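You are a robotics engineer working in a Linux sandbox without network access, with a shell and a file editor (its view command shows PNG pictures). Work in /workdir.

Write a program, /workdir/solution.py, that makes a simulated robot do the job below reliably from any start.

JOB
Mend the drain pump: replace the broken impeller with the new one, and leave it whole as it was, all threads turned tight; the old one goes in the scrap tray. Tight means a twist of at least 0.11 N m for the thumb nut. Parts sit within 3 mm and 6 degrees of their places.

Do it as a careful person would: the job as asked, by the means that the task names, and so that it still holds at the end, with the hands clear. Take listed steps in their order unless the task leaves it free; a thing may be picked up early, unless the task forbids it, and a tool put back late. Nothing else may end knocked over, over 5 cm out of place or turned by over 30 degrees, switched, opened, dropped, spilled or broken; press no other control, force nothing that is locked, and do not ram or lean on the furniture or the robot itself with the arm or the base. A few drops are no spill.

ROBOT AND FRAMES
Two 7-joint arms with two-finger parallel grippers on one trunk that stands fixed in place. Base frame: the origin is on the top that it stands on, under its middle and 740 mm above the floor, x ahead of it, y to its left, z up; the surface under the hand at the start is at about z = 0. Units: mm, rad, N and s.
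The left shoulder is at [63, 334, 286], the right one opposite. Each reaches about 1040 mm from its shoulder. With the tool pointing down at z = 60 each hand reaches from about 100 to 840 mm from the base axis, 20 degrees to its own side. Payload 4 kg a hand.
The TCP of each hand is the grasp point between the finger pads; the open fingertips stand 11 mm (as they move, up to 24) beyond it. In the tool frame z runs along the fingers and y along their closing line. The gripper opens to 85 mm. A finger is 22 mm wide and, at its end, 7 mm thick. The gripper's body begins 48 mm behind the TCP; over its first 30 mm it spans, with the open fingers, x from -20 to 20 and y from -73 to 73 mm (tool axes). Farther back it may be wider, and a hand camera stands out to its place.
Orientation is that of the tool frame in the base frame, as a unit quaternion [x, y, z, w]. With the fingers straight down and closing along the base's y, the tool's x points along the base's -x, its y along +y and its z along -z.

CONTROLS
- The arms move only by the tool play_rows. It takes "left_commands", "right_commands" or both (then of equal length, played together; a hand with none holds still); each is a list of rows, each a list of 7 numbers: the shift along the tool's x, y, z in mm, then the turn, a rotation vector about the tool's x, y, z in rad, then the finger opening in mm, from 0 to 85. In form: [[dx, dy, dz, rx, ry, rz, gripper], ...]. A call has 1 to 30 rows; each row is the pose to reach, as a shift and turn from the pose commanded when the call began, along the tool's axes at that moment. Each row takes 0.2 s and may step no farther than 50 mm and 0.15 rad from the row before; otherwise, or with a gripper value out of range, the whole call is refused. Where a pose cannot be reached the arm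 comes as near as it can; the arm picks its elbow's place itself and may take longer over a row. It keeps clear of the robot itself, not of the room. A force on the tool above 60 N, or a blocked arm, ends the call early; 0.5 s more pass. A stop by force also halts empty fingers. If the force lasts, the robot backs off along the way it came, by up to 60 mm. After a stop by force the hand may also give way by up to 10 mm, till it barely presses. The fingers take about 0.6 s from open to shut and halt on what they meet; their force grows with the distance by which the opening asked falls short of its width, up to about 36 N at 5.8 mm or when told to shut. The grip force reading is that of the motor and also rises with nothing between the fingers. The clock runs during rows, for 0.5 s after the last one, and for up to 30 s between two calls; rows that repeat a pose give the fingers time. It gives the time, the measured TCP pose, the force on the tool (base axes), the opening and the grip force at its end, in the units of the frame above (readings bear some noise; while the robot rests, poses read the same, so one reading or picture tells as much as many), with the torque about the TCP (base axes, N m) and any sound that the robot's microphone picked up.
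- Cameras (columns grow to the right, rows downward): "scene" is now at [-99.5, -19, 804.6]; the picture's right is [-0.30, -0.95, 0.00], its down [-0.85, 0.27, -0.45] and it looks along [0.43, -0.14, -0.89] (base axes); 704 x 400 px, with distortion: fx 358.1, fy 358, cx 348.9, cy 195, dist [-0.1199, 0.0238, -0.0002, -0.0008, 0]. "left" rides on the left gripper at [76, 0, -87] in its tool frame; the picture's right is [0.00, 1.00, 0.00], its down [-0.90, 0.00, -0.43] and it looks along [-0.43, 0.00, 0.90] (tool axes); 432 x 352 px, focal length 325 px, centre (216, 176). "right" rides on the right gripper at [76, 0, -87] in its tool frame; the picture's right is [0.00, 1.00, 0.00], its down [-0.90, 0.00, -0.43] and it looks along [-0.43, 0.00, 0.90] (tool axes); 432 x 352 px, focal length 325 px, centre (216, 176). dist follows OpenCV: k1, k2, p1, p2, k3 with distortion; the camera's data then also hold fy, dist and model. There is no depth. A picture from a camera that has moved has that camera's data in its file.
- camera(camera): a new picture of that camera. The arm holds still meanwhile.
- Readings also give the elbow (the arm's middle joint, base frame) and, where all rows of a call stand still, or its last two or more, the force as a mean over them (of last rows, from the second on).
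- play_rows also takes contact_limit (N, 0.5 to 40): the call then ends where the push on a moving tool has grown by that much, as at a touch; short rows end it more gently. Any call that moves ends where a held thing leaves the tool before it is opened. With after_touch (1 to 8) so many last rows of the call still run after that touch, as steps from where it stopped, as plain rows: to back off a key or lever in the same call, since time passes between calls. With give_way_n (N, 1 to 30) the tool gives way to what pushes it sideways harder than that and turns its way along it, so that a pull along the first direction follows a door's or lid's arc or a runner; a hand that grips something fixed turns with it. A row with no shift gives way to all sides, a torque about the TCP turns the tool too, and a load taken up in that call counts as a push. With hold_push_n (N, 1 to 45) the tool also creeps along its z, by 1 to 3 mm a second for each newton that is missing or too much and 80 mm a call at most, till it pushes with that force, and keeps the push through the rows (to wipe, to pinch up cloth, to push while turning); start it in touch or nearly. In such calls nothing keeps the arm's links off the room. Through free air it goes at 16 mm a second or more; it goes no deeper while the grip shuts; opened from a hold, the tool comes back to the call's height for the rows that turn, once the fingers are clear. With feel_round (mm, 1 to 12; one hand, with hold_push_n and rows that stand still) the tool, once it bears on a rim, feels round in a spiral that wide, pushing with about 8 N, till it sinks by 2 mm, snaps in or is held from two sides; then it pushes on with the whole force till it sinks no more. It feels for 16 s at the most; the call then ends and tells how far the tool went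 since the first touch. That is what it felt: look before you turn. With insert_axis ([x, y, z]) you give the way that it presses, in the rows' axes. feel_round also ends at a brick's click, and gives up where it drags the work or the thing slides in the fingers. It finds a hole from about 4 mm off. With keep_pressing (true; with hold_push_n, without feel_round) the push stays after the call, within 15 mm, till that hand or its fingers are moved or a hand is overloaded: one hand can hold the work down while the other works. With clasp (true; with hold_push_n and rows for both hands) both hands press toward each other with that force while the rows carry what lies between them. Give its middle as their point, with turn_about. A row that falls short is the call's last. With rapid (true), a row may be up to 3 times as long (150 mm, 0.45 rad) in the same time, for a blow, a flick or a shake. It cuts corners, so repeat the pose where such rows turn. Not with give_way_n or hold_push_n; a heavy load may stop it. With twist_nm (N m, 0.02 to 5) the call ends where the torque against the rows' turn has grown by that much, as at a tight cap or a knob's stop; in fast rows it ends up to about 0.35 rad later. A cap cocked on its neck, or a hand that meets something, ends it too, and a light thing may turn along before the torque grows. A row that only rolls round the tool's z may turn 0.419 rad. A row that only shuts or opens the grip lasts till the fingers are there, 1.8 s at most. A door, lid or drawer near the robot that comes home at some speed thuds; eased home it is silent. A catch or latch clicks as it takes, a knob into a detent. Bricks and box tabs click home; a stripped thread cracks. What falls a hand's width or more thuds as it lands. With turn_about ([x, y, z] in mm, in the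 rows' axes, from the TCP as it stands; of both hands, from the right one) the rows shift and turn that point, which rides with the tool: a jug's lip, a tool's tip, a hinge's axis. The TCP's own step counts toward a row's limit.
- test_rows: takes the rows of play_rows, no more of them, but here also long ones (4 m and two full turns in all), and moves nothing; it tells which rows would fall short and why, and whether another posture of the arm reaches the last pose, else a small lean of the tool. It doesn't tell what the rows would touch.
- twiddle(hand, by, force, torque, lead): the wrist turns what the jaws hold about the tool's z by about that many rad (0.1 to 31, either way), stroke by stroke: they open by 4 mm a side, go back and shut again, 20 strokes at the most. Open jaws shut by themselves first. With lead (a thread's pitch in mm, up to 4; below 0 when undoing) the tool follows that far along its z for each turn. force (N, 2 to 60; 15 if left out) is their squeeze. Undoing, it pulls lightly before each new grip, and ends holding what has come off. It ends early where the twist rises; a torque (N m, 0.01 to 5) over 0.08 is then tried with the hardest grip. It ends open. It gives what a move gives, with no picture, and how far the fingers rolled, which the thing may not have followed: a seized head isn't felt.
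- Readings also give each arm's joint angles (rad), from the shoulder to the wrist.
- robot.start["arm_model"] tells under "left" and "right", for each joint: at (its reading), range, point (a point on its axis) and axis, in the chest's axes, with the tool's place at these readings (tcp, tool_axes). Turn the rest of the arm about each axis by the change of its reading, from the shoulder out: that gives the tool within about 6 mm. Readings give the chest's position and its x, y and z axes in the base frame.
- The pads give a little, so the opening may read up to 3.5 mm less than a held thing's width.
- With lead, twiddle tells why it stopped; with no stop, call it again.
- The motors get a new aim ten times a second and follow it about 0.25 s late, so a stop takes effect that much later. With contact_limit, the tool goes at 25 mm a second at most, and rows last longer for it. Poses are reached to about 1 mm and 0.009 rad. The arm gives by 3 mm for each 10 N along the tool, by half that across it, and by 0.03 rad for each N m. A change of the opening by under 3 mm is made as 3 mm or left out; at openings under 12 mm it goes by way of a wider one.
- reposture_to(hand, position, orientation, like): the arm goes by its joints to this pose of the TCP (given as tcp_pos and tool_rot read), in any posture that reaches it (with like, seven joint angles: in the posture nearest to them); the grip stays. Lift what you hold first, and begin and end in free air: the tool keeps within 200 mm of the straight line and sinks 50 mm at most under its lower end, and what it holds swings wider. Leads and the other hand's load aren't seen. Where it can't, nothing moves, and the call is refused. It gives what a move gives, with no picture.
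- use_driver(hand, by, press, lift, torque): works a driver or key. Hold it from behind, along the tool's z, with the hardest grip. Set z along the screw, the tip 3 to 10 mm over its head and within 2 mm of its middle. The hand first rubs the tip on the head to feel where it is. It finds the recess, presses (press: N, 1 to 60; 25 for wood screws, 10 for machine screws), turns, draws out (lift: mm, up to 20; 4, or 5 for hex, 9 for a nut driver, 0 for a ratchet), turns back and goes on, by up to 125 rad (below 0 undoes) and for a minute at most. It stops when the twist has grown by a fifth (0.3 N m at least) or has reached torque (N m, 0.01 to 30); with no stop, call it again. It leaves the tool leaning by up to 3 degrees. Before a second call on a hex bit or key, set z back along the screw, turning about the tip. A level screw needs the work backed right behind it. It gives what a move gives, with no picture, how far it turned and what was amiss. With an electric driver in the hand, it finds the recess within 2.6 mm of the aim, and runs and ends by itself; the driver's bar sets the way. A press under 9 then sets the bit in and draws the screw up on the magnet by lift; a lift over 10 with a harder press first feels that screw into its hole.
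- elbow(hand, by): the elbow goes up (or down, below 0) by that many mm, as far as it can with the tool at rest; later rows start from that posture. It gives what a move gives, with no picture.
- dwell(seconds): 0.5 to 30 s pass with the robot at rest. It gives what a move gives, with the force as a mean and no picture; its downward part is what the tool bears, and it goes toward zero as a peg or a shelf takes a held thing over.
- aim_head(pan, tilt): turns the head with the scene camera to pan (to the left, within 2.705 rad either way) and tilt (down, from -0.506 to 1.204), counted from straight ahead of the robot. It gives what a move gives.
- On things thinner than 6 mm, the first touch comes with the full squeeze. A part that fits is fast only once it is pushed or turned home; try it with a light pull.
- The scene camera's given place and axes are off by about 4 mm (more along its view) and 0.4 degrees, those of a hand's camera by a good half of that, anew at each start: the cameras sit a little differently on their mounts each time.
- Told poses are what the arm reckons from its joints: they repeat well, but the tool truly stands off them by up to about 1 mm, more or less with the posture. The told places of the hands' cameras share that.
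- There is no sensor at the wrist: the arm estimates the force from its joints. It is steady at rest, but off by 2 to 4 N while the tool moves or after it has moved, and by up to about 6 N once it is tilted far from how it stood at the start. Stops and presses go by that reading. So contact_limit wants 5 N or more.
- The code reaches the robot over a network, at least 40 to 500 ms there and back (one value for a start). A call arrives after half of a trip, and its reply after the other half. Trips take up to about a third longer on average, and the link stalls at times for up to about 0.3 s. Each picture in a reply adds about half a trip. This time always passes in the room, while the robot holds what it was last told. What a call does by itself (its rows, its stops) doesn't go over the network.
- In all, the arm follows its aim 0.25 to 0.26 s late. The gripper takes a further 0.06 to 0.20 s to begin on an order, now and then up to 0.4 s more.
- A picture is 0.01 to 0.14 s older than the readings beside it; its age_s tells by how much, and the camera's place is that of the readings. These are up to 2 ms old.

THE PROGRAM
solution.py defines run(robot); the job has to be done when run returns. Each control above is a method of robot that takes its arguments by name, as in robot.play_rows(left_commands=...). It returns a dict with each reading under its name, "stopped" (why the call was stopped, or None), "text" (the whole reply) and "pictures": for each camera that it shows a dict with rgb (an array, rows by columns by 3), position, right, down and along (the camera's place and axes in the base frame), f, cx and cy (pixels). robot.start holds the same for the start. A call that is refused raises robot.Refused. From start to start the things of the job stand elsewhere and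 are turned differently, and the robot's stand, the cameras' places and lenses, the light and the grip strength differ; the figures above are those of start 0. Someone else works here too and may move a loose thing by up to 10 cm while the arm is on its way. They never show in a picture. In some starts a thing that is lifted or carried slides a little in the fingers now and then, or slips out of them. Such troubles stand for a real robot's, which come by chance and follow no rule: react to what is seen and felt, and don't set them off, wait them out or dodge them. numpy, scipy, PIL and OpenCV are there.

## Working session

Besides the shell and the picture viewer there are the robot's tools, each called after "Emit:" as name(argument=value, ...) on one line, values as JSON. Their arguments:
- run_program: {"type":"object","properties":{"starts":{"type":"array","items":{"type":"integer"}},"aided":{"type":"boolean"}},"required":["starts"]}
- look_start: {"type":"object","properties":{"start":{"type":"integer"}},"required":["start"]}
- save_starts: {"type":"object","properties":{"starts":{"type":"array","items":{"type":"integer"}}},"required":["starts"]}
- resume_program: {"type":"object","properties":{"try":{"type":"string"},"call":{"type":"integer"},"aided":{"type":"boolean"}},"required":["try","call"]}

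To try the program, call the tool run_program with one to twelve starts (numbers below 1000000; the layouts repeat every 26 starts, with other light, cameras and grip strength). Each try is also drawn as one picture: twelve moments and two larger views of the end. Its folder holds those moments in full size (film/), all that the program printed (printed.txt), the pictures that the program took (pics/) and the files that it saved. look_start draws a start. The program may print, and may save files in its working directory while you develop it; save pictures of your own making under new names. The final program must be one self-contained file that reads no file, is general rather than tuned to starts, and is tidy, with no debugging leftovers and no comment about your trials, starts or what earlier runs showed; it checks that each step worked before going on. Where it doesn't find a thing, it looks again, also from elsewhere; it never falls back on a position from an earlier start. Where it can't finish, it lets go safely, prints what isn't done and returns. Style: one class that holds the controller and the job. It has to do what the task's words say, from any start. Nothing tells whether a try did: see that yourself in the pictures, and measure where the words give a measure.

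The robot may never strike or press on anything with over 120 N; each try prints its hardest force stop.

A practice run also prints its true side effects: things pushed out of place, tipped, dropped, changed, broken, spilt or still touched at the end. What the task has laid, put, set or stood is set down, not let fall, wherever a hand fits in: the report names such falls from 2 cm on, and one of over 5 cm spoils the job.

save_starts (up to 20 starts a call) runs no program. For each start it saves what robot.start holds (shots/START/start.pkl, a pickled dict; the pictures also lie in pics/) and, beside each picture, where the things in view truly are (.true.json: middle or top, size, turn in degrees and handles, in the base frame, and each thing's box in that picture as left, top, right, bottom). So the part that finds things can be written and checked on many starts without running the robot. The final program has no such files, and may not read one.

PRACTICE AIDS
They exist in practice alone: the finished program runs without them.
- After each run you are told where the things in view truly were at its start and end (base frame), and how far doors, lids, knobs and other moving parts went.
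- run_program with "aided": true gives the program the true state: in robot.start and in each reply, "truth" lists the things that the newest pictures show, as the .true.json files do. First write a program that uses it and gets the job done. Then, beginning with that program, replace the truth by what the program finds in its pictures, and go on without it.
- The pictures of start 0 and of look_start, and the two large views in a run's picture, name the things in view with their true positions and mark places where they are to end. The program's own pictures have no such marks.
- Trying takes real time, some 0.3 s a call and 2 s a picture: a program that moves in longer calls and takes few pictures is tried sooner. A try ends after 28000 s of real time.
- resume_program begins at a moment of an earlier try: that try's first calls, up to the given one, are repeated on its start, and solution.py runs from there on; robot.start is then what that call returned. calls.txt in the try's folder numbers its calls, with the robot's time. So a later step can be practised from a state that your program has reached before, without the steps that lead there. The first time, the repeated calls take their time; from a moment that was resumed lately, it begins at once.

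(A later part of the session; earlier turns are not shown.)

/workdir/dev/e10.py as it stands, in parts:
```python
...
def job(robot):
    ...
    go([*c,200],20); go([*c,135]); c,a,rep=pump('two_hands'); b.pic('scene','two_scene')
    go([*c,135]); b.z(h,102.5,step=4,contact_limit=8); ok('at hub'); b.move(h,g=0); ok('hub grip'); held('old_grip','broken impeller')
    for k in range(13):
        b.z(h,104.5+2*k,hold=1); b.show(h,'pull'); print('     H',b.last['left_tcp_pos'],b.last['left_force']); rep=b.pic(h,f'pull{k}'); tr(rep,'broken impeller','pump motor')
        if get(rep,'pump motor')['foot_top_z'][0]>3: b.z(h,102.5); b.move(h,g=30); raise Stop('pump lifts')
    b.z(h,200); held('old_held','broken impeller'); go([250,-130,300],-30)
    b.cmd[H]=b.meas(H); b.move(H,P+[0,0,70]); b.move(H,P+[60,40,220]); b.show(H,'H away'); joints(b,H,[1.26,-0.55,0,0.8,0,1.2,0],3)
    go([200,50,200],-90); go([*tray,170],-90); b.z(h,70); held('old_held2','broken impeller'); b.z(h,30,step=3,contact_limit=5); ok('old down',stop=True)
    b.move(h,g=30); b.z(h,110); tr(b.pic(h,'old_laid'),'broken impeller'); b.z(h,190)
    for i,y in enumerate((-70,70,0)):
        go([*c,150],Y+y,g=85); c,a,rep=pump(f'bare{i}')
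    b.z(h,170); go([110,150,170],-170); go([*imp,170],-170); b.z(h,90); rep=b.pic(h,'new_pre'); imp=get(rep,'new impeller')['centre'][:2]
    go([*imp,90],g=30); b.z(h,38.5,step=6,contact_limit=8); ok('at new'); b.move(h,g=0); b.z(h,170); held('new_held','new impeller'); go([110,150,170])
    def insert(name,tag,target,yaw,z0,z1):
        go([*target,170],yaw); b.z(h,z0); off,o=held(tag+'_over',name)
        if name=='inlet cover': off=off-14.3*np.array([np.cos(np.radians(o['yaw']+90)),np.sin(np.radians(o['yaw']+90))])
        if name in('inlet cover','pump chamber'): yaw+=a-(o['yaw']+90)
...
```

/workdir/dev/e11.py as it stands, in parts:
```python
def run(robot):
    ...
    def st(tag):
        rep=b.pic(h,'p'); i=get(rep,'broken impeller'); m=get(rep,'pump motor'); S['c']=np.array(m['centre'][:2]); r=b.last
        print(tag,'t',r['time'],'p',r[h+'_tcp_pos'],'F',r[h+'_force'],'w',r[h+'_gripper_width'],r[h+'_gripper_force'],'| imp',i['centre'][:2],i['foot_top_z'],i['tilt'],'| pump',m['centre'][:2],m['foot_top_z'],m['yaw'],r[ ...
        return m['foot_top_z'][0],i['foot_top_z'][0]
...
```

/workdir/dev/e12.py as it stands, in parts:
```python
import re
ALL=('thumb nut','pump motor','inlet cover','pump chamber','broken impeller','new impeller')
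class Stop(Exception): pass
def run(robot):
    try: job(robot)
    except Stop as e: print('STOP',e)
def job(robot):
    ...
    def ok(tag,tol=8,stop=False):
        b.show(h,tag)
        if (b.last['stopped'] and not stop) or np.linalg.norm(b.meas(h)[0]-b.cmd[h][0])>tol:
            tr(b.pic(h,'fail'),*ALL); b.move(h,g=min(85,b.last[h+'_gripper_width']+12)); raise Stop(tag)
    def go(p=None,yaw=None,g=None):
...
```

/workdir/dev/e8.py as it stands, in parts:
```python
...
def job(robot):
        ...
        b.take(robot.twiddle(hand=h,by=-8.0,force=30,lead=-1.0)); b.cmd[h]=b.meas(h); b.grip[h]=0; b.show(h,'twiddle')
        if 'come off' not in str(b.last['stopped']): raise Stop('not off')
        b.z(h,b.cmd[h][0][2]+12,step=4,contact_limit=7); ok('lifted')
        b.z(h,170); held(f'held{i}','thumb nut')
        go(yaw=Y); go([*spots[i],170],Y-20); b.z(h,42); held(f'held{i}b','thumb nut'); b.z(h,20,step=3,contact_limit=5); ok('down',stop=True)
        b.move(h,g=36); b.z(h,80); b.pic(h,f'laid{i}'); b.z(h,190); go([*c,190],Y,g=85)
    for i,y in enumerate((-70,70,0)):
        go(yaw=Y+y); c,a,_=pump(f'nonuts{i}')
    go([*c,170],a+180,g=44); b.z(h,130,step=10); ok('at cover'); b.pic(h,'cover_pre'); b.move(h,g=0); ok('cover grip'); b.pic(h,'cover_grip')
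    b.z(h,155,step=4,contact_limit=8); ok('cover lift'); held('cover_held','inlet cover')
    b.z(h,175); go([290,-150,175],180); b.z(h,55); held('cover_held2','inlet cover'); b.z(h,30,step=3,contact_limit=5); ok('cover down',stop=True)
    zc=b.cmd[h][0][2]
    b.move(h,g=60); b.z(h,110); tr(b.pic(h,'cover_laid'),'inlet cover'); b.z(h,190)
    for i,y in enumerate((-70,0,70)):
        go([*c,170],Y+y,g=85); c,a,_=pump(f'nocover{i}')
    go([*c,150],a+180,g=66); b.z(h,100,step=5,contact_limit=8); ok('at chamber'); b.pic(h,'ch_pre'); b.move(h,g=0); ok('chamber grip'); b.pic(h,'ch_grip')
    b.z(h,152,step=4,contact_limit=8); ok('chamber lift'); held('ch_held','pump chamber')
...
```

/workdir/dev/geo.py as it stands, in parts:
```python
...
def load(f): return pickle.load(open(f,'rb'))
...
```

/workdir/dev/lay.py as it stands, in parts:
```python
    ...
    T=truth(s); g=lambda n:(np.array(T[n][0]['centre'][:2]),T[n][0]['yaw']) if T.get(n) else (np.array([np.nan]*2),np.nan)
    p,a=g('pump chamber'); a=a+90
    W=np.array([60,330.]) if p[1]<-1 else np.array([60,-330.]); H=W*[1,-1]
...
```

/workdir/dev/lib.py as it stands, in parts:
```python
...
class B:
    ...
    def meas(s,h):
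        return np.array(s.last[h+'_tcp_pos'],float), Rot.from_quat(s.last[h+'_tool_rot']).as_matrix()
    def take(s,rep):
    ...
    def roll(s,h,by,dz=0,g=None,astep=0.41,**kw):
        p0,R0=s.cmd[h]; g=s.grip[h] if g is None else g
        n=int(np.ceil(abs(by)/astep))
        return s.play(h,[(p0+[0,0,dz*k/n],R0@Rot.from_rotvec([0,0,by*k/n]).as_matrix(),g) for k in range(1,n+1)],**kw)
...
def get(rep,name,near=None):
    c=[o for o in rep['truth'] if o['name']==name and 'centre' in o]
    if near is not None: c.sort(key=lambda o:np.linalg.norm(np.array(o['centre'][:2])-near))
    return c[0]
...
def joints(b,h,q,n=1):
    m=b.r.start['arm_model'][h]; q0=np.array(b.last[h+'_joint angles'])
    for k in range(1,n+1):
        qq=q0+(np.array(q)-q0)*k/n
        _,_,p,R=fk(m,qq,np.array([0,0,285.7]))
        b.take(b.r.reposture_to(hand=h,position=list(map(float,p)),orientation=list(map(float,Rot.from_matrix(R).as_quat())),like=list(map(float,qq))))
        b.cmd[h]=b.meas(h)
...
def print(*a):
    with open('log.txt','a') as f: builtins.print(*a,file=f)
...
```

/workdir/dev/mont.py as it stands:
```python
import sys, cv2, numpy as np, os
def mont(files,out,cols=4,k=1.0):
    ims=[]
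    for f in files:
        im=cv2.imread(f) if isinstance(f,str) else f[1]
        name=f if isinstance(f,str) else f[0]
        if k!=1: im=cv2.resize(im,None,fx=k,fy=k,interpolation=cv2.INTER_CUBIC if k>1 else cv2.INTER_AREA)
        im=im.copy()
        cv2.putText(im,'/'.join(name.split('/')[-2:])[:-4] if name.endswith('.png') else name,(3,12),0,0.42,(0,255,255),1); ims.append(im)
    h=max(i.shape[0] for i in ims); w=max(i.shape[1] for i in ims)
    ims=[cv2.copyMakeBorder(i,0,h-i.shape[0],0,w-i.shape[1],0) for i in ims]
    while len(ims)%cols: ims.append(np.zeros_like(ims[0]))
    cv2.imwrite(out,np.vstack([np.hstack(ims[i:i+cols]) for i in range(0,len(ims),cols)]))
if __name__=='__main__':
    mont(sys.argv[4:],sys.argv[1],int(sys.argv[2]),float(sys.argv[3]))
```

View /workdir/dev/m0.png

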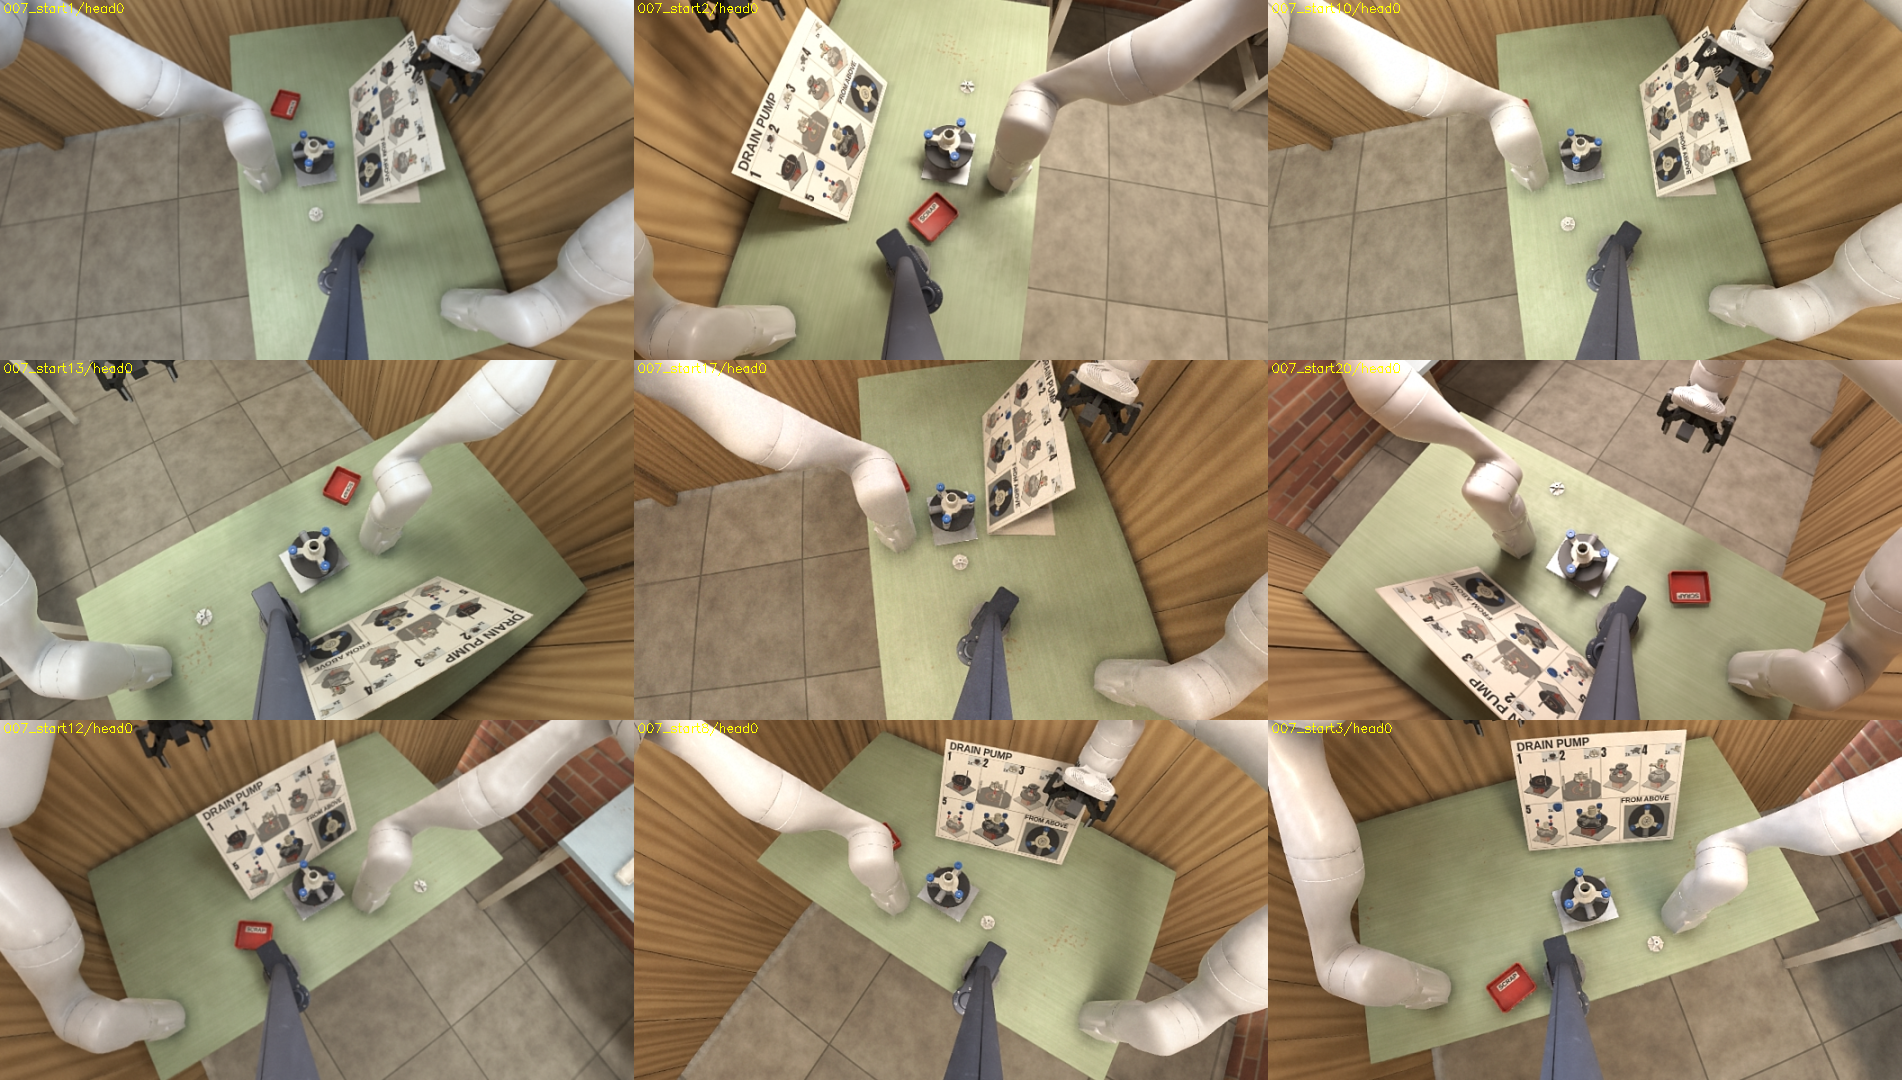

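```bash
cd /workdir; r=runs/010_start7; python dev/mont.py dev/m0.png 2 2.2 $r/open1.png $r/cover_laid.png $r/ch_laid.png runs/012_start7/bare1.png
```

```text
(no output)
```

View /workdir/dev/m0.png

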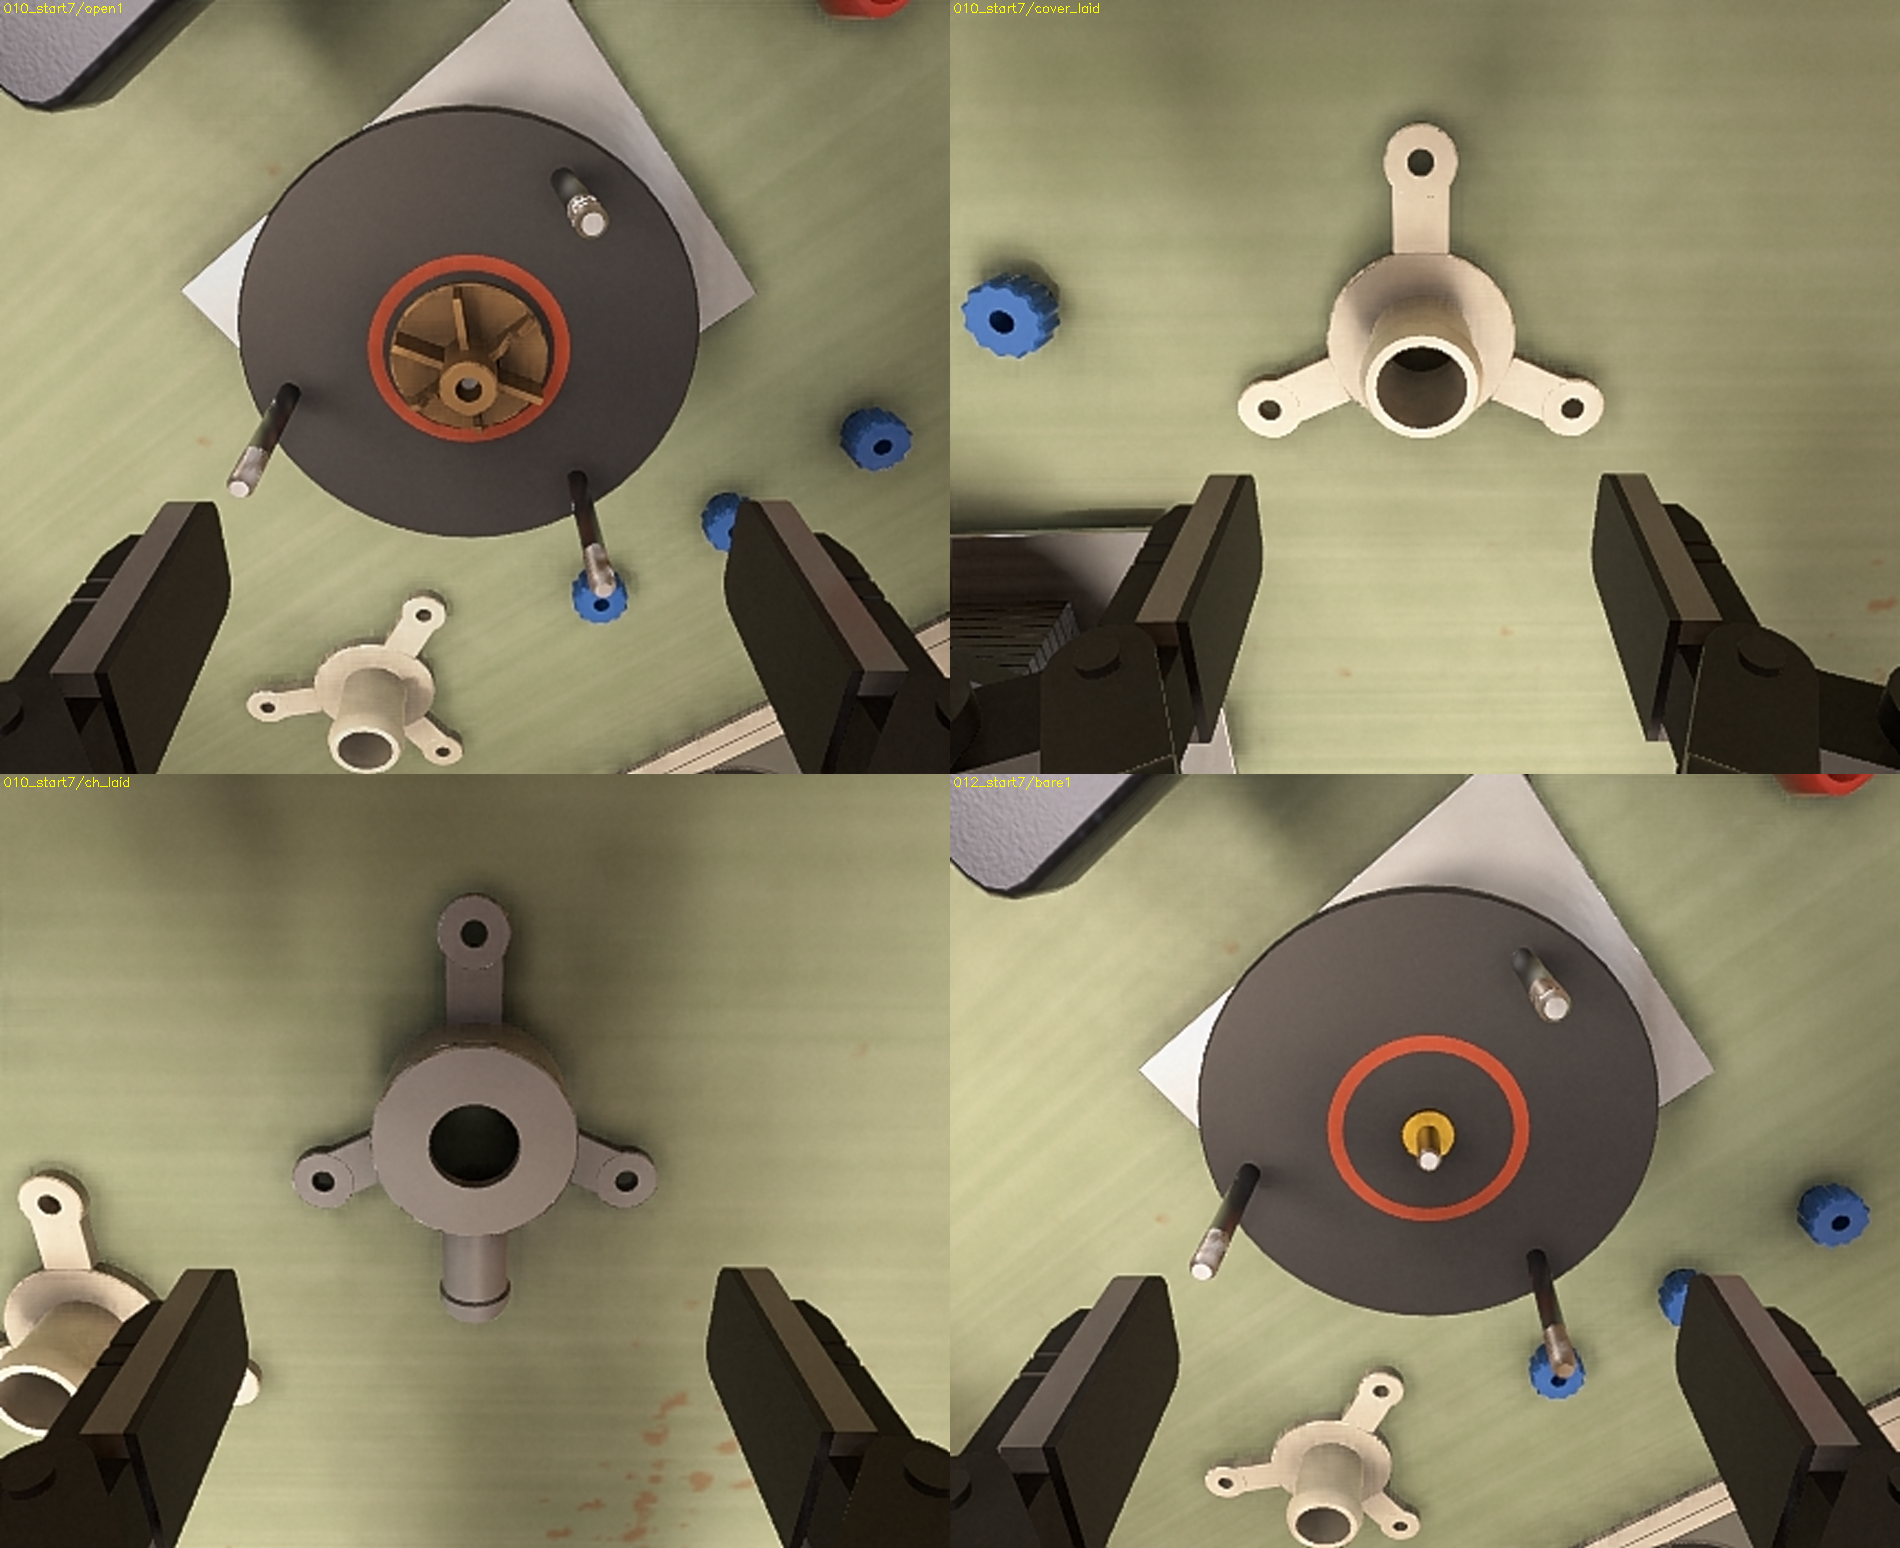

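```bash
cd /workdir; cat > dev/vis.py <<'E'
import numpy as np, cv2, pickle
from types import SimpleNamespace as NS
from scipy.optimize import least_squares
from scipy.spatial.transform import Rotation as Rot
np.set_printoptions(suppress=True,precision=2,linewidth=200)
def frame(p=(0,0,0),yaw=0,rv=None):
    T=np.eye(4); T[:3,:3]=Rot.from_rotvec([0,0,yaw] if rv is None else rv).as_matrix(); T[:3,3]=p; return T
def app(T,P): return P@T[:3,:3].T+T[:3,3]
def circle(r,z,at=(0,0),n=None):
    a=np.linspace(0,2*np.pi,n,endpoint=False); return np.c_[at[0]+r*np.cos(a),at[1]+r*np.sin(a),np.full(n,z)]
def cyl(r,z0,z1,at=(0,0),n=32): return np.r_[circle(r,z0,at,n),circle(r,z1,at,n)]
def box(x0,x1,w,z0,z1,a=0): return app(frame(yaw=a),np.array([[x,y,z] for z in(z0,z1) for x in(x0,x1) for y in(-w/2,w/2)],float))
DIM=dict(ang=115,rs=50,px0=-61,px1=61,pw=150,pz=3,dr=60,dz0=58,g0=22.5,g1=26.5,gz=62.5,sr=2.5,tipr=1.7,tipz=109,shr=3,shtr=2.2,shz=78,seal=7,
 kr=27,kh=28,khole=12,kb=9.5,kbz=5,kw=15,kaz=4,kho=3.3,spr=8,spz=12,spx=-60,
 cr=27,ch=6,cb=9.5,cbz=6,cw=15,caz=5,cho=3.3,pr=15,pi=12,pz1=36,ptr=15,
 nr=10.1,nz0=5,nz1=16,nb=3,ir=20.5,iz=2,hr=7.2,hz=21,ib=3.35,vz=13,vw=2,vr=20.3)
def bodies(d):
    d=NS(**d); A=np.radians([0,d.ang,-d.ang]); S=np.c_[np.cos(A),np.sin(A)]*d.rs
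    B={}
    B['pump']=([box(d.px0,d.px1,d.pw,0,d.pz),cyl(d.dr,d.dz0,62,n=96)]+[np.r_[cyl(d.sr,62,d.tipz-2,s,16),circle(d.tipr,d.tipz,s,16)] for s in S],
       [circle(d.g0,d.gz,n=48),circle(d.g1,d.gz,n=48)]+[circle(d.tipr,d.tipz,s,16) for s in S])
    B['shaft']=([np.r_[cyl(d.shr,62,d.shz-1,n=16),circle(d.shtr,d.shz,n=16)]],[circle(d.shtr,d.shz,n=16),circle(d.seal,63,n=24)])
    sp=cyl(d.spr,d.spx,-25,(0,d.spz),24)[:,[2,0,1]]
    B['chamber']=([cyl(d.kr,0,d.kh,n=64),sp]+[cyl(d.kb,0,d.kbz,s) for s in S]+[box(25,45,d.kw,0,d.kaz,a) for a in A],
       [circle(d.kr,d.kh,n=64),circle(d.khole,d.kh,n=32)]+[circle(d.kho,d.kbz,s,16) for s in S])
    B['cover']=([cyl(d.cr,0,d.ch,n=64),cyl(d.pr,d.ch,d.pz1,n=48)]+[cyl(d.cb,0,d.cbz,s) for s in S]+[box(25,45,d.cw,0,d.caz,a) for a in A],
       [circle(d.ptr,d.pz1,n=48),circle(d.pi,d.pz1,n=48)]+[circle(d.cho,d.cbz,s,16) for s in S])
    B['nut']=([cyl(d.nr,d.nz0,d.nz1)],[circle(d.nb,d.nz1,n=16)])
    B['imp']=([cyl(d.ir,0,d.iz,n=48),cyl(d.hr,d.iz,d.hz,n=24)]+[box(7,d.vr,d.vw,d.iz,d.vz,k*np.pi/3) for k in range(6)],[circle(d.hr,d.hz,n=24),circle(d.ib,d.hz,n=16)])
    return B
def mkview(f):
    p=pickle.load(open(f,'rb')); r=p['read']; cam=np.eye(4); cam[:3]=np.c_[p['right'],p['down'],p['along'],p['position']]
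    h=min(('left','right'),key=lambda h:np.linalg.norm(np.array(r[h+'_tcp_pos'])-p['position']))
    tool=frame(r[h+'_tcp_pos'],rv=Rot.from_quat(r[h+'_tool_rot']).as_rotvec())
    return NS(name=f,rgb=p['rgb'],img=cv2.GaussianBlur(p['rgb'].astype(np.float32),(0,0),0.7),nom=cam,cam=cam,f=p['f'],c=np.array([p['cx'],p['cy']]),tool=tool,g=r[h+'_gripper_width'],truth=p['truth'],hand=h,t=r['time'])
def proj(v,P,cam=None):
    cam=v.cam if cam is None else cam
    q=(P-cam[:3,3])@cam[:3,:3]; return v.f*q[...,:2]/np.maximum(q[...,2:],5)+v.c
def fingers(v):
    tip=np.interp(v.g,[20,28,40,54,70,85],[24.1,23.9,22.8,20.3,16.5,11]); out=[]
    for s in(1,-1):
        y=v.g/2
        out.append(app(v.tool,np.array([[x,s*a,z] for x in(-12,12) for a,z in((y-1,tip+1),(y+8,tip+1),(y-1,tip-45),(y+24,tip-45))])))
        out.append(app(v.tool,np.array([[x,s*a,z] for x in(-20,20) for a,z in((y+3,tip-40),(y+24,tip-40),(y+3,-62),(75,-62),(max(y+30,62),tip-55))])))
    return out
def hull(v,P):
    uv=proj(v,P); return uv,cv2.convexHull(uv.astype(np.float32),returnPoints=False)[:,0]
def outline(v,B,scene,step=2.5):
    "scene: list of (kind,pose); returns per item (i,j,t,normal)"
    H=np.full(v.rgb.shape[:2],-50,np.float32)
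    sol=[(P[:,2].max(),P) for k,T in scene for P in (app(T,s) for s in B[k][0])]+[(999,P) for P in fingers(v)]
    for z,P in sorted(sol,key=lambda s:s[0]):
        uv,h=hull(v,P); cv2.fillConvexPoly(H,np.round(uv[h]*16).astype(np.int32),float(z),shift=4)
    def at(uv):
        i=np.round(uv).astype(int); ok=(i>=3).all(1)&(i[:,0]<H.shape[1]-3)&(i[:,1]<H.shape[0]-3)
        return np.where(ok,H[i[:,1].clip(0,H.shape[0]-1),i[:,0].clip(0,H.shape[1]-1)],999)
    res=[]
    for k,T in scene:
        off=0; R=[]
        for m,s in enumerate(B[k][0]+B[k][1]):
            P=app(T,s); uv,h=hull(v,P); z=P[:,2].max(); h2=np.roll(h,-1); d=uv[h2]-uv[h]; L=np.linalg.norm(d,axis=1); cum=np.r_[0,np.cumsum(L)]
            u=np.linspace(0,cum[-1],max(10,int(cum[-1]/step)),endpoint=False); e=np.searchsorted(cum,u,'right')-1; t=(u-cum[e])/L[e]
            q=uv[h[e]]+d[e]*t[:,None]; n=d[e][:,::-1]*[1,-1]/L[e,None]
            hi,ho=at(q-2.5*n),at(q+2.5*n)
            ok=(hi<z+0.3)&((ho<z-0.3) if m<len(B[k][0]) else (ho<z+0.3))
            R.append(np.c_[h[e]+off,h2[e]+off,t,n,np.full(len(t),m)][ok]); off+=len(s)
        res.append(np.concatenate(R))
    return res
def pts(body,S):
    V=np.concatenate(body[0]+body[1]); t=S[:,2:3]; return V[S[:,0].astype(int)]*(1-t)+V[S[:,1].astype(int)]*t
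def edges(v,uv,n,reach):
    s=np.arange(-reach-1,reach+1.01,0.5); m=(uv[:,None]+s[:,None]*n[:,None]).astype(np.float32)
    pr=cv2.remap(v.img,m[...,0],m[...,1],cv2.INTER_LINEAR,borderMode=cv2.BORDER_REPLICATE)
    g=np.linalg.norm(pr[:,2:]-pr[:,:-2],axis=2); s=s[1:-1]
    pk=(g[:,1:-1]>=g[:,:-2])&(g[:,1:-1]>=g[:,2:])
    sc=g[:,1:-1]*pk*np.exp(-(s[1:-1]/reach)**2); k=sc.argmax(1)+1; i=np.arange(len(k))
    a,b,c=g[i,k-1],g[i,k],g[i,k+1]
    return s[k]+0.25*(a-c)/np.minimum(a-2*b+c,-1e-3),np.where(sc.max(1)>0,b,0)
def draw(v,B,scene,k=2):
    im=cv2.resize(v.rgb[...,::-1],None,fx=k,fy=k,interpolation=cv2.INTER_CUBIC)
    for (kind,T),S in zip(scene,outline(v,B,scene)):
        if not len(S): continue
        uv=proj(v,app(T,pts(B[kind],S))); o,g=edges(v,uv,S[:,3:5],2)
        for q,a,b in zip(uv,o,g): cv2.circle(im,tuple(np.round(((q+.5)*k-.5)*16).astype(int)),14,(0,255,0) if abs(a)<.7 and b>5 else (0,0,255),-1,cv2.LINE_AA,4)
    return im
def true(v,name):
    out=[]
    for o in v.truth:
        if o['name']==name and 'centre' in o:
            a=np.radians(o['yaw']+90); c=np.array(o['centre'][:2])
            if name=='inlet cover': c=c-14.4*np.array([np.cos(a),np.sin(a)])
            out.append(frame([*c,o['foot_top_z'][0]],a))
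    return out
E
cat > dev/dims.py <<'E'
from vis import *
from mont import mont
import sys
Z=dict(pump=0,shaft=0,chamber=62,cover=90,imp=64)
groups=[]  # (run, views, [(kind, local frame)], pose0)
def add(run,names,parts,ref,cal=None):
    vs=[mkview(f'/workdir/runs/{run}/{n}.pkl') for n in names]
    T=true(vs[0],ref); T=min(T,key=lambda T:np.linalg.norm(T[:2,3]-vs[0].tool[:2,3])); 
    groups.append(NS(cal=cal or run.split('_')[1],vs=vs,parts=parts,T=T))
S=[(50*np.cos(a),50*np.sin(a)) for a in np.radians([0,115,-115])]
P=[('pump',frame())]; K=[('chamber',frame((0,0,62)))]; C=[('cover',frame((0,0,90)))]; N=[('nut',frame((*s,96))) for s in S]
for r in('010_start7','010_start33'):
    add(r,['nonuts0','nonuts1','nonuts2','cover_pre'],P+K+C,'pump motor')
    add(r,['nocover0','nocover1','nocover2','ch_pre'],P+K,'pump motor')
    add(r,['open0','open1','open2','open3'],P+[('~imp',frame((0,0,64)))],'pump motor')
    add(r,['cover_laid','open1'] ,[('cover',frame())],'inlet cover')
    add(r,['ch_laid'],[('chamber',frame())],'pump chamber')
    for i in range(3): add(r,[f'laid{i}'],[('nut',frame())],'thumb nut')
add('012_start7',['bare0','bare1','bare2'],P+[('shaft',frame())],'pump motor')
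add('012_start7',['new_pre','old_laid'],[('imp',frame())],'new impeller')
for s in(0,1,2,3,7,8,10,11,12,13,17,20): add(f'007_start{s}',['pump0','pump1','pump2'],P+K+C+N,'pump motor')
cals=sorted({g.cal for g in groups})
free=[k for k in DIM if k not in('rs','tipz','vz','vw','vr','iz','nz1','hz','pz1','kh','spx')]
nd=len(free); x=np.zeros(nd+6*len(cals)+4*len(groups))
def unpack(x):
    d=dict(DIM); d.update({k:DIM[k]+x[i] for i,k in enumerate(free)}); B=bodies(d); B['~imp']=B['imp']
    Cc={c:frame(x[nd+6*i:nd+6*i+3],rv=x[nd+6*i+3:nd+6*i+6]/200) for i,c in enumerate(cals)}
    o=nd+6*len(cals); Ts=[g.T@frame(x[o+4*i:o+4*i+3],x[o+4*i+3]/50) for i,g in enumerate(groups)]
    return d,B,Cc,Ts
sig=np.r_[[2]*nd,[2,2,2,.8,.8,.8]*len(cals),[2,2,.3,2]*len(groups)]
for reach in(8,6,4,3,2,2,1.5,1.5):
    d,B,Cc,Ts=unpack(x); M=[]
    for gi,(g,T) in enumerate(zip(groups,Ts)):
        for v in g.vs:
            v.cam=v.nom@Cc[g.cal]; sc=[(k,T@L) for k,L in g.parts]
            for (k,L),Sx in zip(g.parts,outline(v,B,sc,4)):
                if k[0]=='~' or not len(Sx): continue
                uv=proj(v,app(T@L,pts(B[k],Sx))); o,s=edges(v,uv,Sx[:,3:5],reach)
                M.append((gi,v,k,L,Sx,(uv*Sx[:,3:5]).sum(1)+o,np.clip(s/25,0,1)))
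    def res(x):
        d,B,Cc,Ts=unpack(x)
        return np.concatenate([((proj(v,app(Ts[gi]@L,pts(B[k],Sx)),v.nom@Cc[groups[gi].cal])*Sx[:,3:5]).sum(1)-t)*w for gi,v,k,L,Sx,t,w in M])
    r=res(x); J=np.stack([(res(x+1e-3*e)-r)/1e-3 for e in np.eye(len(x))],1)
    sg=sig.copy()
    if reach>3: sg[:nd]=.01
    dx=np.zeros(len(x))
    for it in range(8):
        w=1/(1+((r+J@dx)/(reach/4))**2); dx=np.linalg.solve(J.T@(J*w[:,None])+np.diag(3/sg**2),-J.T@(w*r)-3*x/sg**2)
    x=x+dx; print(reach,len(r),np.median(np.abs(res(x))),flush=True)
d,B,Cc,Ts=unpack(x); print({k:round(float(v),2) for k,v in d.items()})
for i,c in enumerate(cals): print(c,x[nd+6*i:nd+6*i+3],np.degrees(x[nd+6*i+3:nd+6*i+6]/200))
print(x[nd+6*len(cals):].reshape(-1,4).T)
ims=[]
for g,T in zip(groups,Ts):
    for v in g.vs: v.cam=v.nom@Cc[g.cal]
pickle.dump((d,Cc),open('/workdir/dev/dims.pkl','wb'))
mont([(groups[i].vs[j].name[-22:],draw(groups[i].vs[j],B,[(k,Ts[i]@L) for k,L in groups[i].parts])) for i,j in((0,3),(1,3),(4,0),(18,1))],'/workdir/dev/m0.png',2)
mont([(groups[i].vs[j].name[-22:],draw(groups[i].vs[j],B,[(k,Ts[i]@L) for k,L in groups[i].parts])) for i,j in((3,0),(5,0),(16,1),(17,0))],'/workdir/dev/m1.png',2)
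E
cd dev; time python dims.py
```

```text
Traceback (most recent call last):
  File "/workdir/dev/dims.py", line 13, in <module>
    add(r,['nonuts0','nonuts1','nonuts2','cover_pre'],P+K+C,'pump motor')
    ~~~^^^^^^^^^^^^^^^^^^^^^^^^^^^^^^^^^^^^^^^^^^^^^^^^^^^^^^^^^^^^^^^^^^
  File "/workdir/dev/dims.py", line 7, in add
    vs=[mkview(f'/workdir/runs/{run}/{n}.pkl') for n in names]
        ~~~~~~^^^^^^^^^^^^^^^^^^^^^^^^^^^^^^^^
  File "/workdir/dev/vis.py", line 33, in mkview
    h=min(('left','right'),key=lambda h:np.linalg.norm(np.array(r[h+'_tcp_pos'])-p['position']))
  File "/workdir/dev/vis.py", line 33, in <lambda>
    h=min(('left','right'),key=lambda h:np.linalg.norm(np.array(r[h+'_tcp_pos'])-p['position']))
                                                                ~^^^^^^^^^^^^^^
KeyError: 'left_tcp_pos'

real	0m0.660s
user	0m0.594s
sys	0m0.088s
```

```bash
cd /workdir; python -c "
import pickle
p=pickle.load(open('runs/010_start7/nonuts0.pkl','rb'))
print({k:v for k,v in p.items() if k not in('rgb','truth')})
"; cat runs/010_start7/pics/$(ls runs/010_start7/pics | grep json | tail -1); head -c 1500 runs/010_start7/calls.txt; cat start0/pics/000_scene.json
```

```text
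{'position': array([235.5,   4.7, 277.1]), 'right': array([ 0.0524, -0.9987,  0.0027]), 'down': array([-0.9008, -0.046 ,  0.432 ]), 'along': array([-0.4313, -0.025 , -0.9019]), 'f': 324.7, 'cx': 216.0, 'cy': 176.0, 'age_s': 0.037, 'read': {'stopped': None, 'text': 'taken', 'taken': ''}}
{"position": [243.0, -2.4, 193.4], "right": [0.0126, -0.9999, 0.0016], "down": [-0.9023, -0.0107, 0.4309], "along": [-0.4308, -0.007, -0.9024], "f": 324.7, "cx": 216.0, "cy": 176.0, "age_s": 0.026}1 1.8 s reposture_to
2 3.5 s reposture_to
3 6.2 s reposture_to
4 8.8 s reposture_to
5 10.0 s play_rows
6 12.4 s play_rows
7 14.3 s play_rows
8 14.6 s camera
9 16.4 s play_rows
10 18.8 s play_rows
11 21.5 s play_rows
12 22.8 s play_rows
13 27.1 s play_rows
14 28.4 s play_rows
15 32.6 s play_rows
16 34.0 s play_rows
17 38.1 s play_rows
18 40.1 s play_rows
19 44.2 s play_rows
20 45.4 s play_rows
21 49.6 s play_rows
22 50.8 s play_rows
23 54.9 s play_rows
24 56.1 s play_rows
25 60.4 s play_rows
26 61.7 s play_rows
27 66.0 s play_rows
28 67.2 s play_rows
29 71.3 s play_rows
30 72.7 s play_rows
31 77.0 s play_rows
32 78.3 s play_rows
33 82.5 s play_rows
34 84.1 s play_rows
35 88.3 s play_rows
36 89.4 s play_rows
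37 93.7 s play_rows
38 96.2 s play_rows
39 100.5 s play_rows
40 101.6 s play_rows
41 105.8 s play_rows
42 107.4 s play_rows
43 109.8 s play_rows
44 120.4 s twiddle
45 121.7 s play_rows
46 122.9 s play_rows
47 123.2 s camera
48 129.7 s play_rows
49 131.8 s play_rows
50 133.4 s play_rows
51 133.7 s camera
52 136.1 s play_rows
53 138.0 s play_rows
54 139.2 s play_rows
55 139.4 s camera
56 141.2 s play_rows
57 142.9 s play_rows
58 143.2 s camera
59 145.1 s play_rows
60 147.5 s play_rows
61 150.1 s play_rows
62 151.3 s play_rows
63 155.6 s play_rows
64 156.7 s play_rows
65 161.1 s play_rows
66 162.4 s play_rows
67 166.7 s play_rows
68 167.9 s play_rows
69 172.3 s play_rows
70 173.7 s play_rows
71 177.9 s play_rows
72 179.5 s play_rows
73 183.8 s play_rows
74 185.0 s play_rows
75{"position": [-99.5, -19.0, 804.6], "right": [-0.2997, -0.954, 0.0], "down": [-0.8517, 0.2675, -0.4505], "along": [0.4298, -0.135, -0.8928], "f": 358.1, "cx": 348.9, "cy": 195.0, "fy": 358.0, "dist": [-0.1199, 0.0238, -0.0002, -0.0008, 0], "model": "radial", "age_s": 0.028}
```

```bash
cd /workdir/dev; python - <<'E'
import re
s=open('vis.py').read()
a=s.index('def mkview'); b=s.index('def proj')
s=s[:a]+'''MOUNT=np.eye(4); _s,_c=np.sin(np.radians(25.5)),np.cos(np.radians(25.5)); MOUNT[:3]=np.c_[[0,1,0],[-_c,0,-_s],[-_s,0,_c],[76,0,-87]]
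G=dict(cover_pre=44,ch_pre=66,open3=30,cover_laid=60,ch_laid=80,laid0=36,laid1=36,laid2=36,old_laid=30)
def mkview(f,g=None):
    p=pickle.load(open(f,'rb')); cam=np.eye(4); cam[:3]=np.c_[p['right'],p['down'],p['along'],p['position']]
    return NS(name=f,rgb=p['rgb'],img=cv2.GaussianBlur(p['rgb'].astype(np.float32),(0,0),0.7),nom=cam,cam=cam,f=p['f'],c=np.array([p['cx'],p['cy']]),tool=cam@np.linalg.inv(MOUNT),g=g or G.get(f.split('/')[-1][:-4],85),truth=p['truth'])
'''+s[b:]
open('vis.py','w').write(s)
E
time python dims.py; python -c "
import pickle,numpy as np
from scipy.spatial.transform import Rotation as R
for s in (0,5,9):
  p=pickle.load(open(f'/workdir/shots/{s}/start.pkl','rb'))
  for h in('left','right'):
    Q=R.from_quat(p[h+'_tool_rot']).as_matrix(); c=p['pictures'][h]
    print(Q.T@(c['position']-np.array(p[h+'_tcp_pos'])),Q.T@c['along'],Q.T@c['right'],c['f'],c['cx'],c['cy'])
"
```

```text
8 39666 1.0454419451143195
6 39631 0.8599165872026902
4 39602 0.750854836810074
3 39613 0.31922822565812226
2 38677 0.2833486604043003
2 39478 0.28220165064217895
1.5 39496 0.2612038779811101
1.5 39499 0.26043204795132624
{'ang': 114.97, 'rs': 50.0, 'px0': -59.31, 'px1': 58.84, 'pw': 148.43, 'pz': 10.58, 'dr': 60.61, 'dz0': 54.59, 'g0': 22.7, 'g1': 26.68, 'gz': 62.82, 'sr': 2.82, 'tipr': 2.05, 'tipz': 109.0, 'shr': 2.7, 'shtr': 2.38, 'shz': 79.19, 'seal': 6.74, 'kr': 26.81, 'kh': 28.0, 'khole': 11.79, 'kb': 9.28, 'kbz': 6.19, 'kw': 14.4, 'kaz': 6.53, 'kho': 3.3, 'spr': 9.87, 'spz': 13.93, 'spx': -60.0, 'cr': 27.01, 'ch': 5.6, 'cb': 9.3, 'cbz': 6.32, 'cw': 14.88, 'caz': 6.05, 'cho': 3.22, 'pr': 14.24, 'pi': 11.26, 'pz1': 36.0, 'ptr': 14.1, 'nr': 10.25, 'nz0': 4.93, 'nz1': 16.0, 'nb': 3.23, 'ir': 19.65, 'iz': 2.0, 'hr': 6.94, 'hz': 21.0, 'ib': 3.13, 'vz': 13.0, 'vw': 2.0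, 'vr': 20.3}
start0 [0.24 0.04 1.26] [-0.32  0.11  0.05]
start1 [-0.51  1.24 -6.6 ] [-0.1   0.18  0.09]
start10 [ 3.75 -1.77  2.45] [-0.25  0.04 -0.05]
start11 [-0.85 -1.35 -0.3 ] [-0.06  0.21  0.12]
start12 [ 1.99 -3.19  2.55] [-0.35  0.26  0.09]
start13 [-1.11  0.91  0.6 ] [-0.29  0.12  0.08]
start17 [ 1.05 -3.54  0.05] [-0.29 -0.11 -0.07]
start2 [0.21 0.63 2.  ] [-0.13  0.11  0.05]
start20 [-1.74 -1.98  0.8 ] [-0.11 -0.05  0.01]
start3 [-0.26  0.66 -2.11] [-0.4   0.08  0.04]
start33 [-1.25  0.45 -2.64] [-0.23  0.16  0.07]
start7 [-0.64 -0.49  1.31] [-0.09  0.28 -0.09]
start8 [-2.25 -0.54 -1.8 ] [-0.14 -0.11 -0.01]
[[-0.18 -0.35 -0.38  0.02  0.38 -0.37 -0.48 -0.14 -0.67 -0.34 -0.49 -0.83  0.39 -0.16 -0.41 -0.6  -0.32  0.17 -0.25 -0.19 -0.39 -0.7  -0.47  0.35 -0.48  1.25 -0.44  0.29 -0.36 -0.11]
 [ 0.96  0.67  0.77  0.68  0.64  0.38  0.55  0.11 -0.14 -0.1  -0.19 -0.85  0.06  0.16 -0.4  -0.58  0.92  1.46  0.35  0.22  0.31  0.19  0.85  0.86  0.29 -0.4  -0.18  0.53  0.91  0.56]
 [-0.06 -0.1  -0.04  0.09 -0.08 -0.   -0.   -0.    0.19 -0.2  -0.08  0.09 -0.07 -0.    0.    0.01  0.05  0.03  0.02 -0.14  0.03 -0.05  0.14 -0.03  0.07  0.01  0.08  0.    0.03  0.03]
 [ 0.35  0.4   0.31  0.06 -0.24 -0.01  0.01  0.   -0.34 -0.38 -0.34 -0.34  0.29 -0.   -0.   -0.02  0.37 -0.35  0.01 -0.01 -0.19 -0.1   0.05 -0.14 -0.12 -0.08 -0.29  0.01 -0.07  0.  ]]
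[ 75.7   0.3 -87.2] [-4.287e-01 -6.000e-04  9.034e-01] [-1.e-04  1.e+00  6.e-04] 324.7 216.0 176.0
[ 76.2996474    0.25259965 -87.4       ] [-0.42959774 -0.0015592   0.903     ] [-0.0011     0.9999998  0.0012   ] 324.7 216.0 176.0
[ 76.   -0.7 -87.4] [-0.4293  0.001   0.9032] [ 3.e-04  1.e+00 -9.e-04] 324.7 216.0 176.0
[ 75.   -0.5 -87.3] [-4.293e-01  9.000e-04  9.032e-01] [ 2.e-04  1.e+00 -9.e-04] 324.7 216.0 176.0
[ 75.501249    -0.54899875 -87.1       ] [-4.30800738e-01 -6.16007384e-05  9.02400000e-01] [-7.0000060e-04  1.0000006e+00 -3.0000000e-04] 324.7 216.0 176.0
[ 7.500005e+01  5.000005e-02 -8.750000e+01] [-4.31300137e-01 -3.62600137e-04  9.02200000e-01] [-7.0000060e-04  1.0000006e+00  0.0000000e+00] 324.7 216.0 176.0
real	0m35.746s
user	0m38.853s
sys	0m1.765s
```

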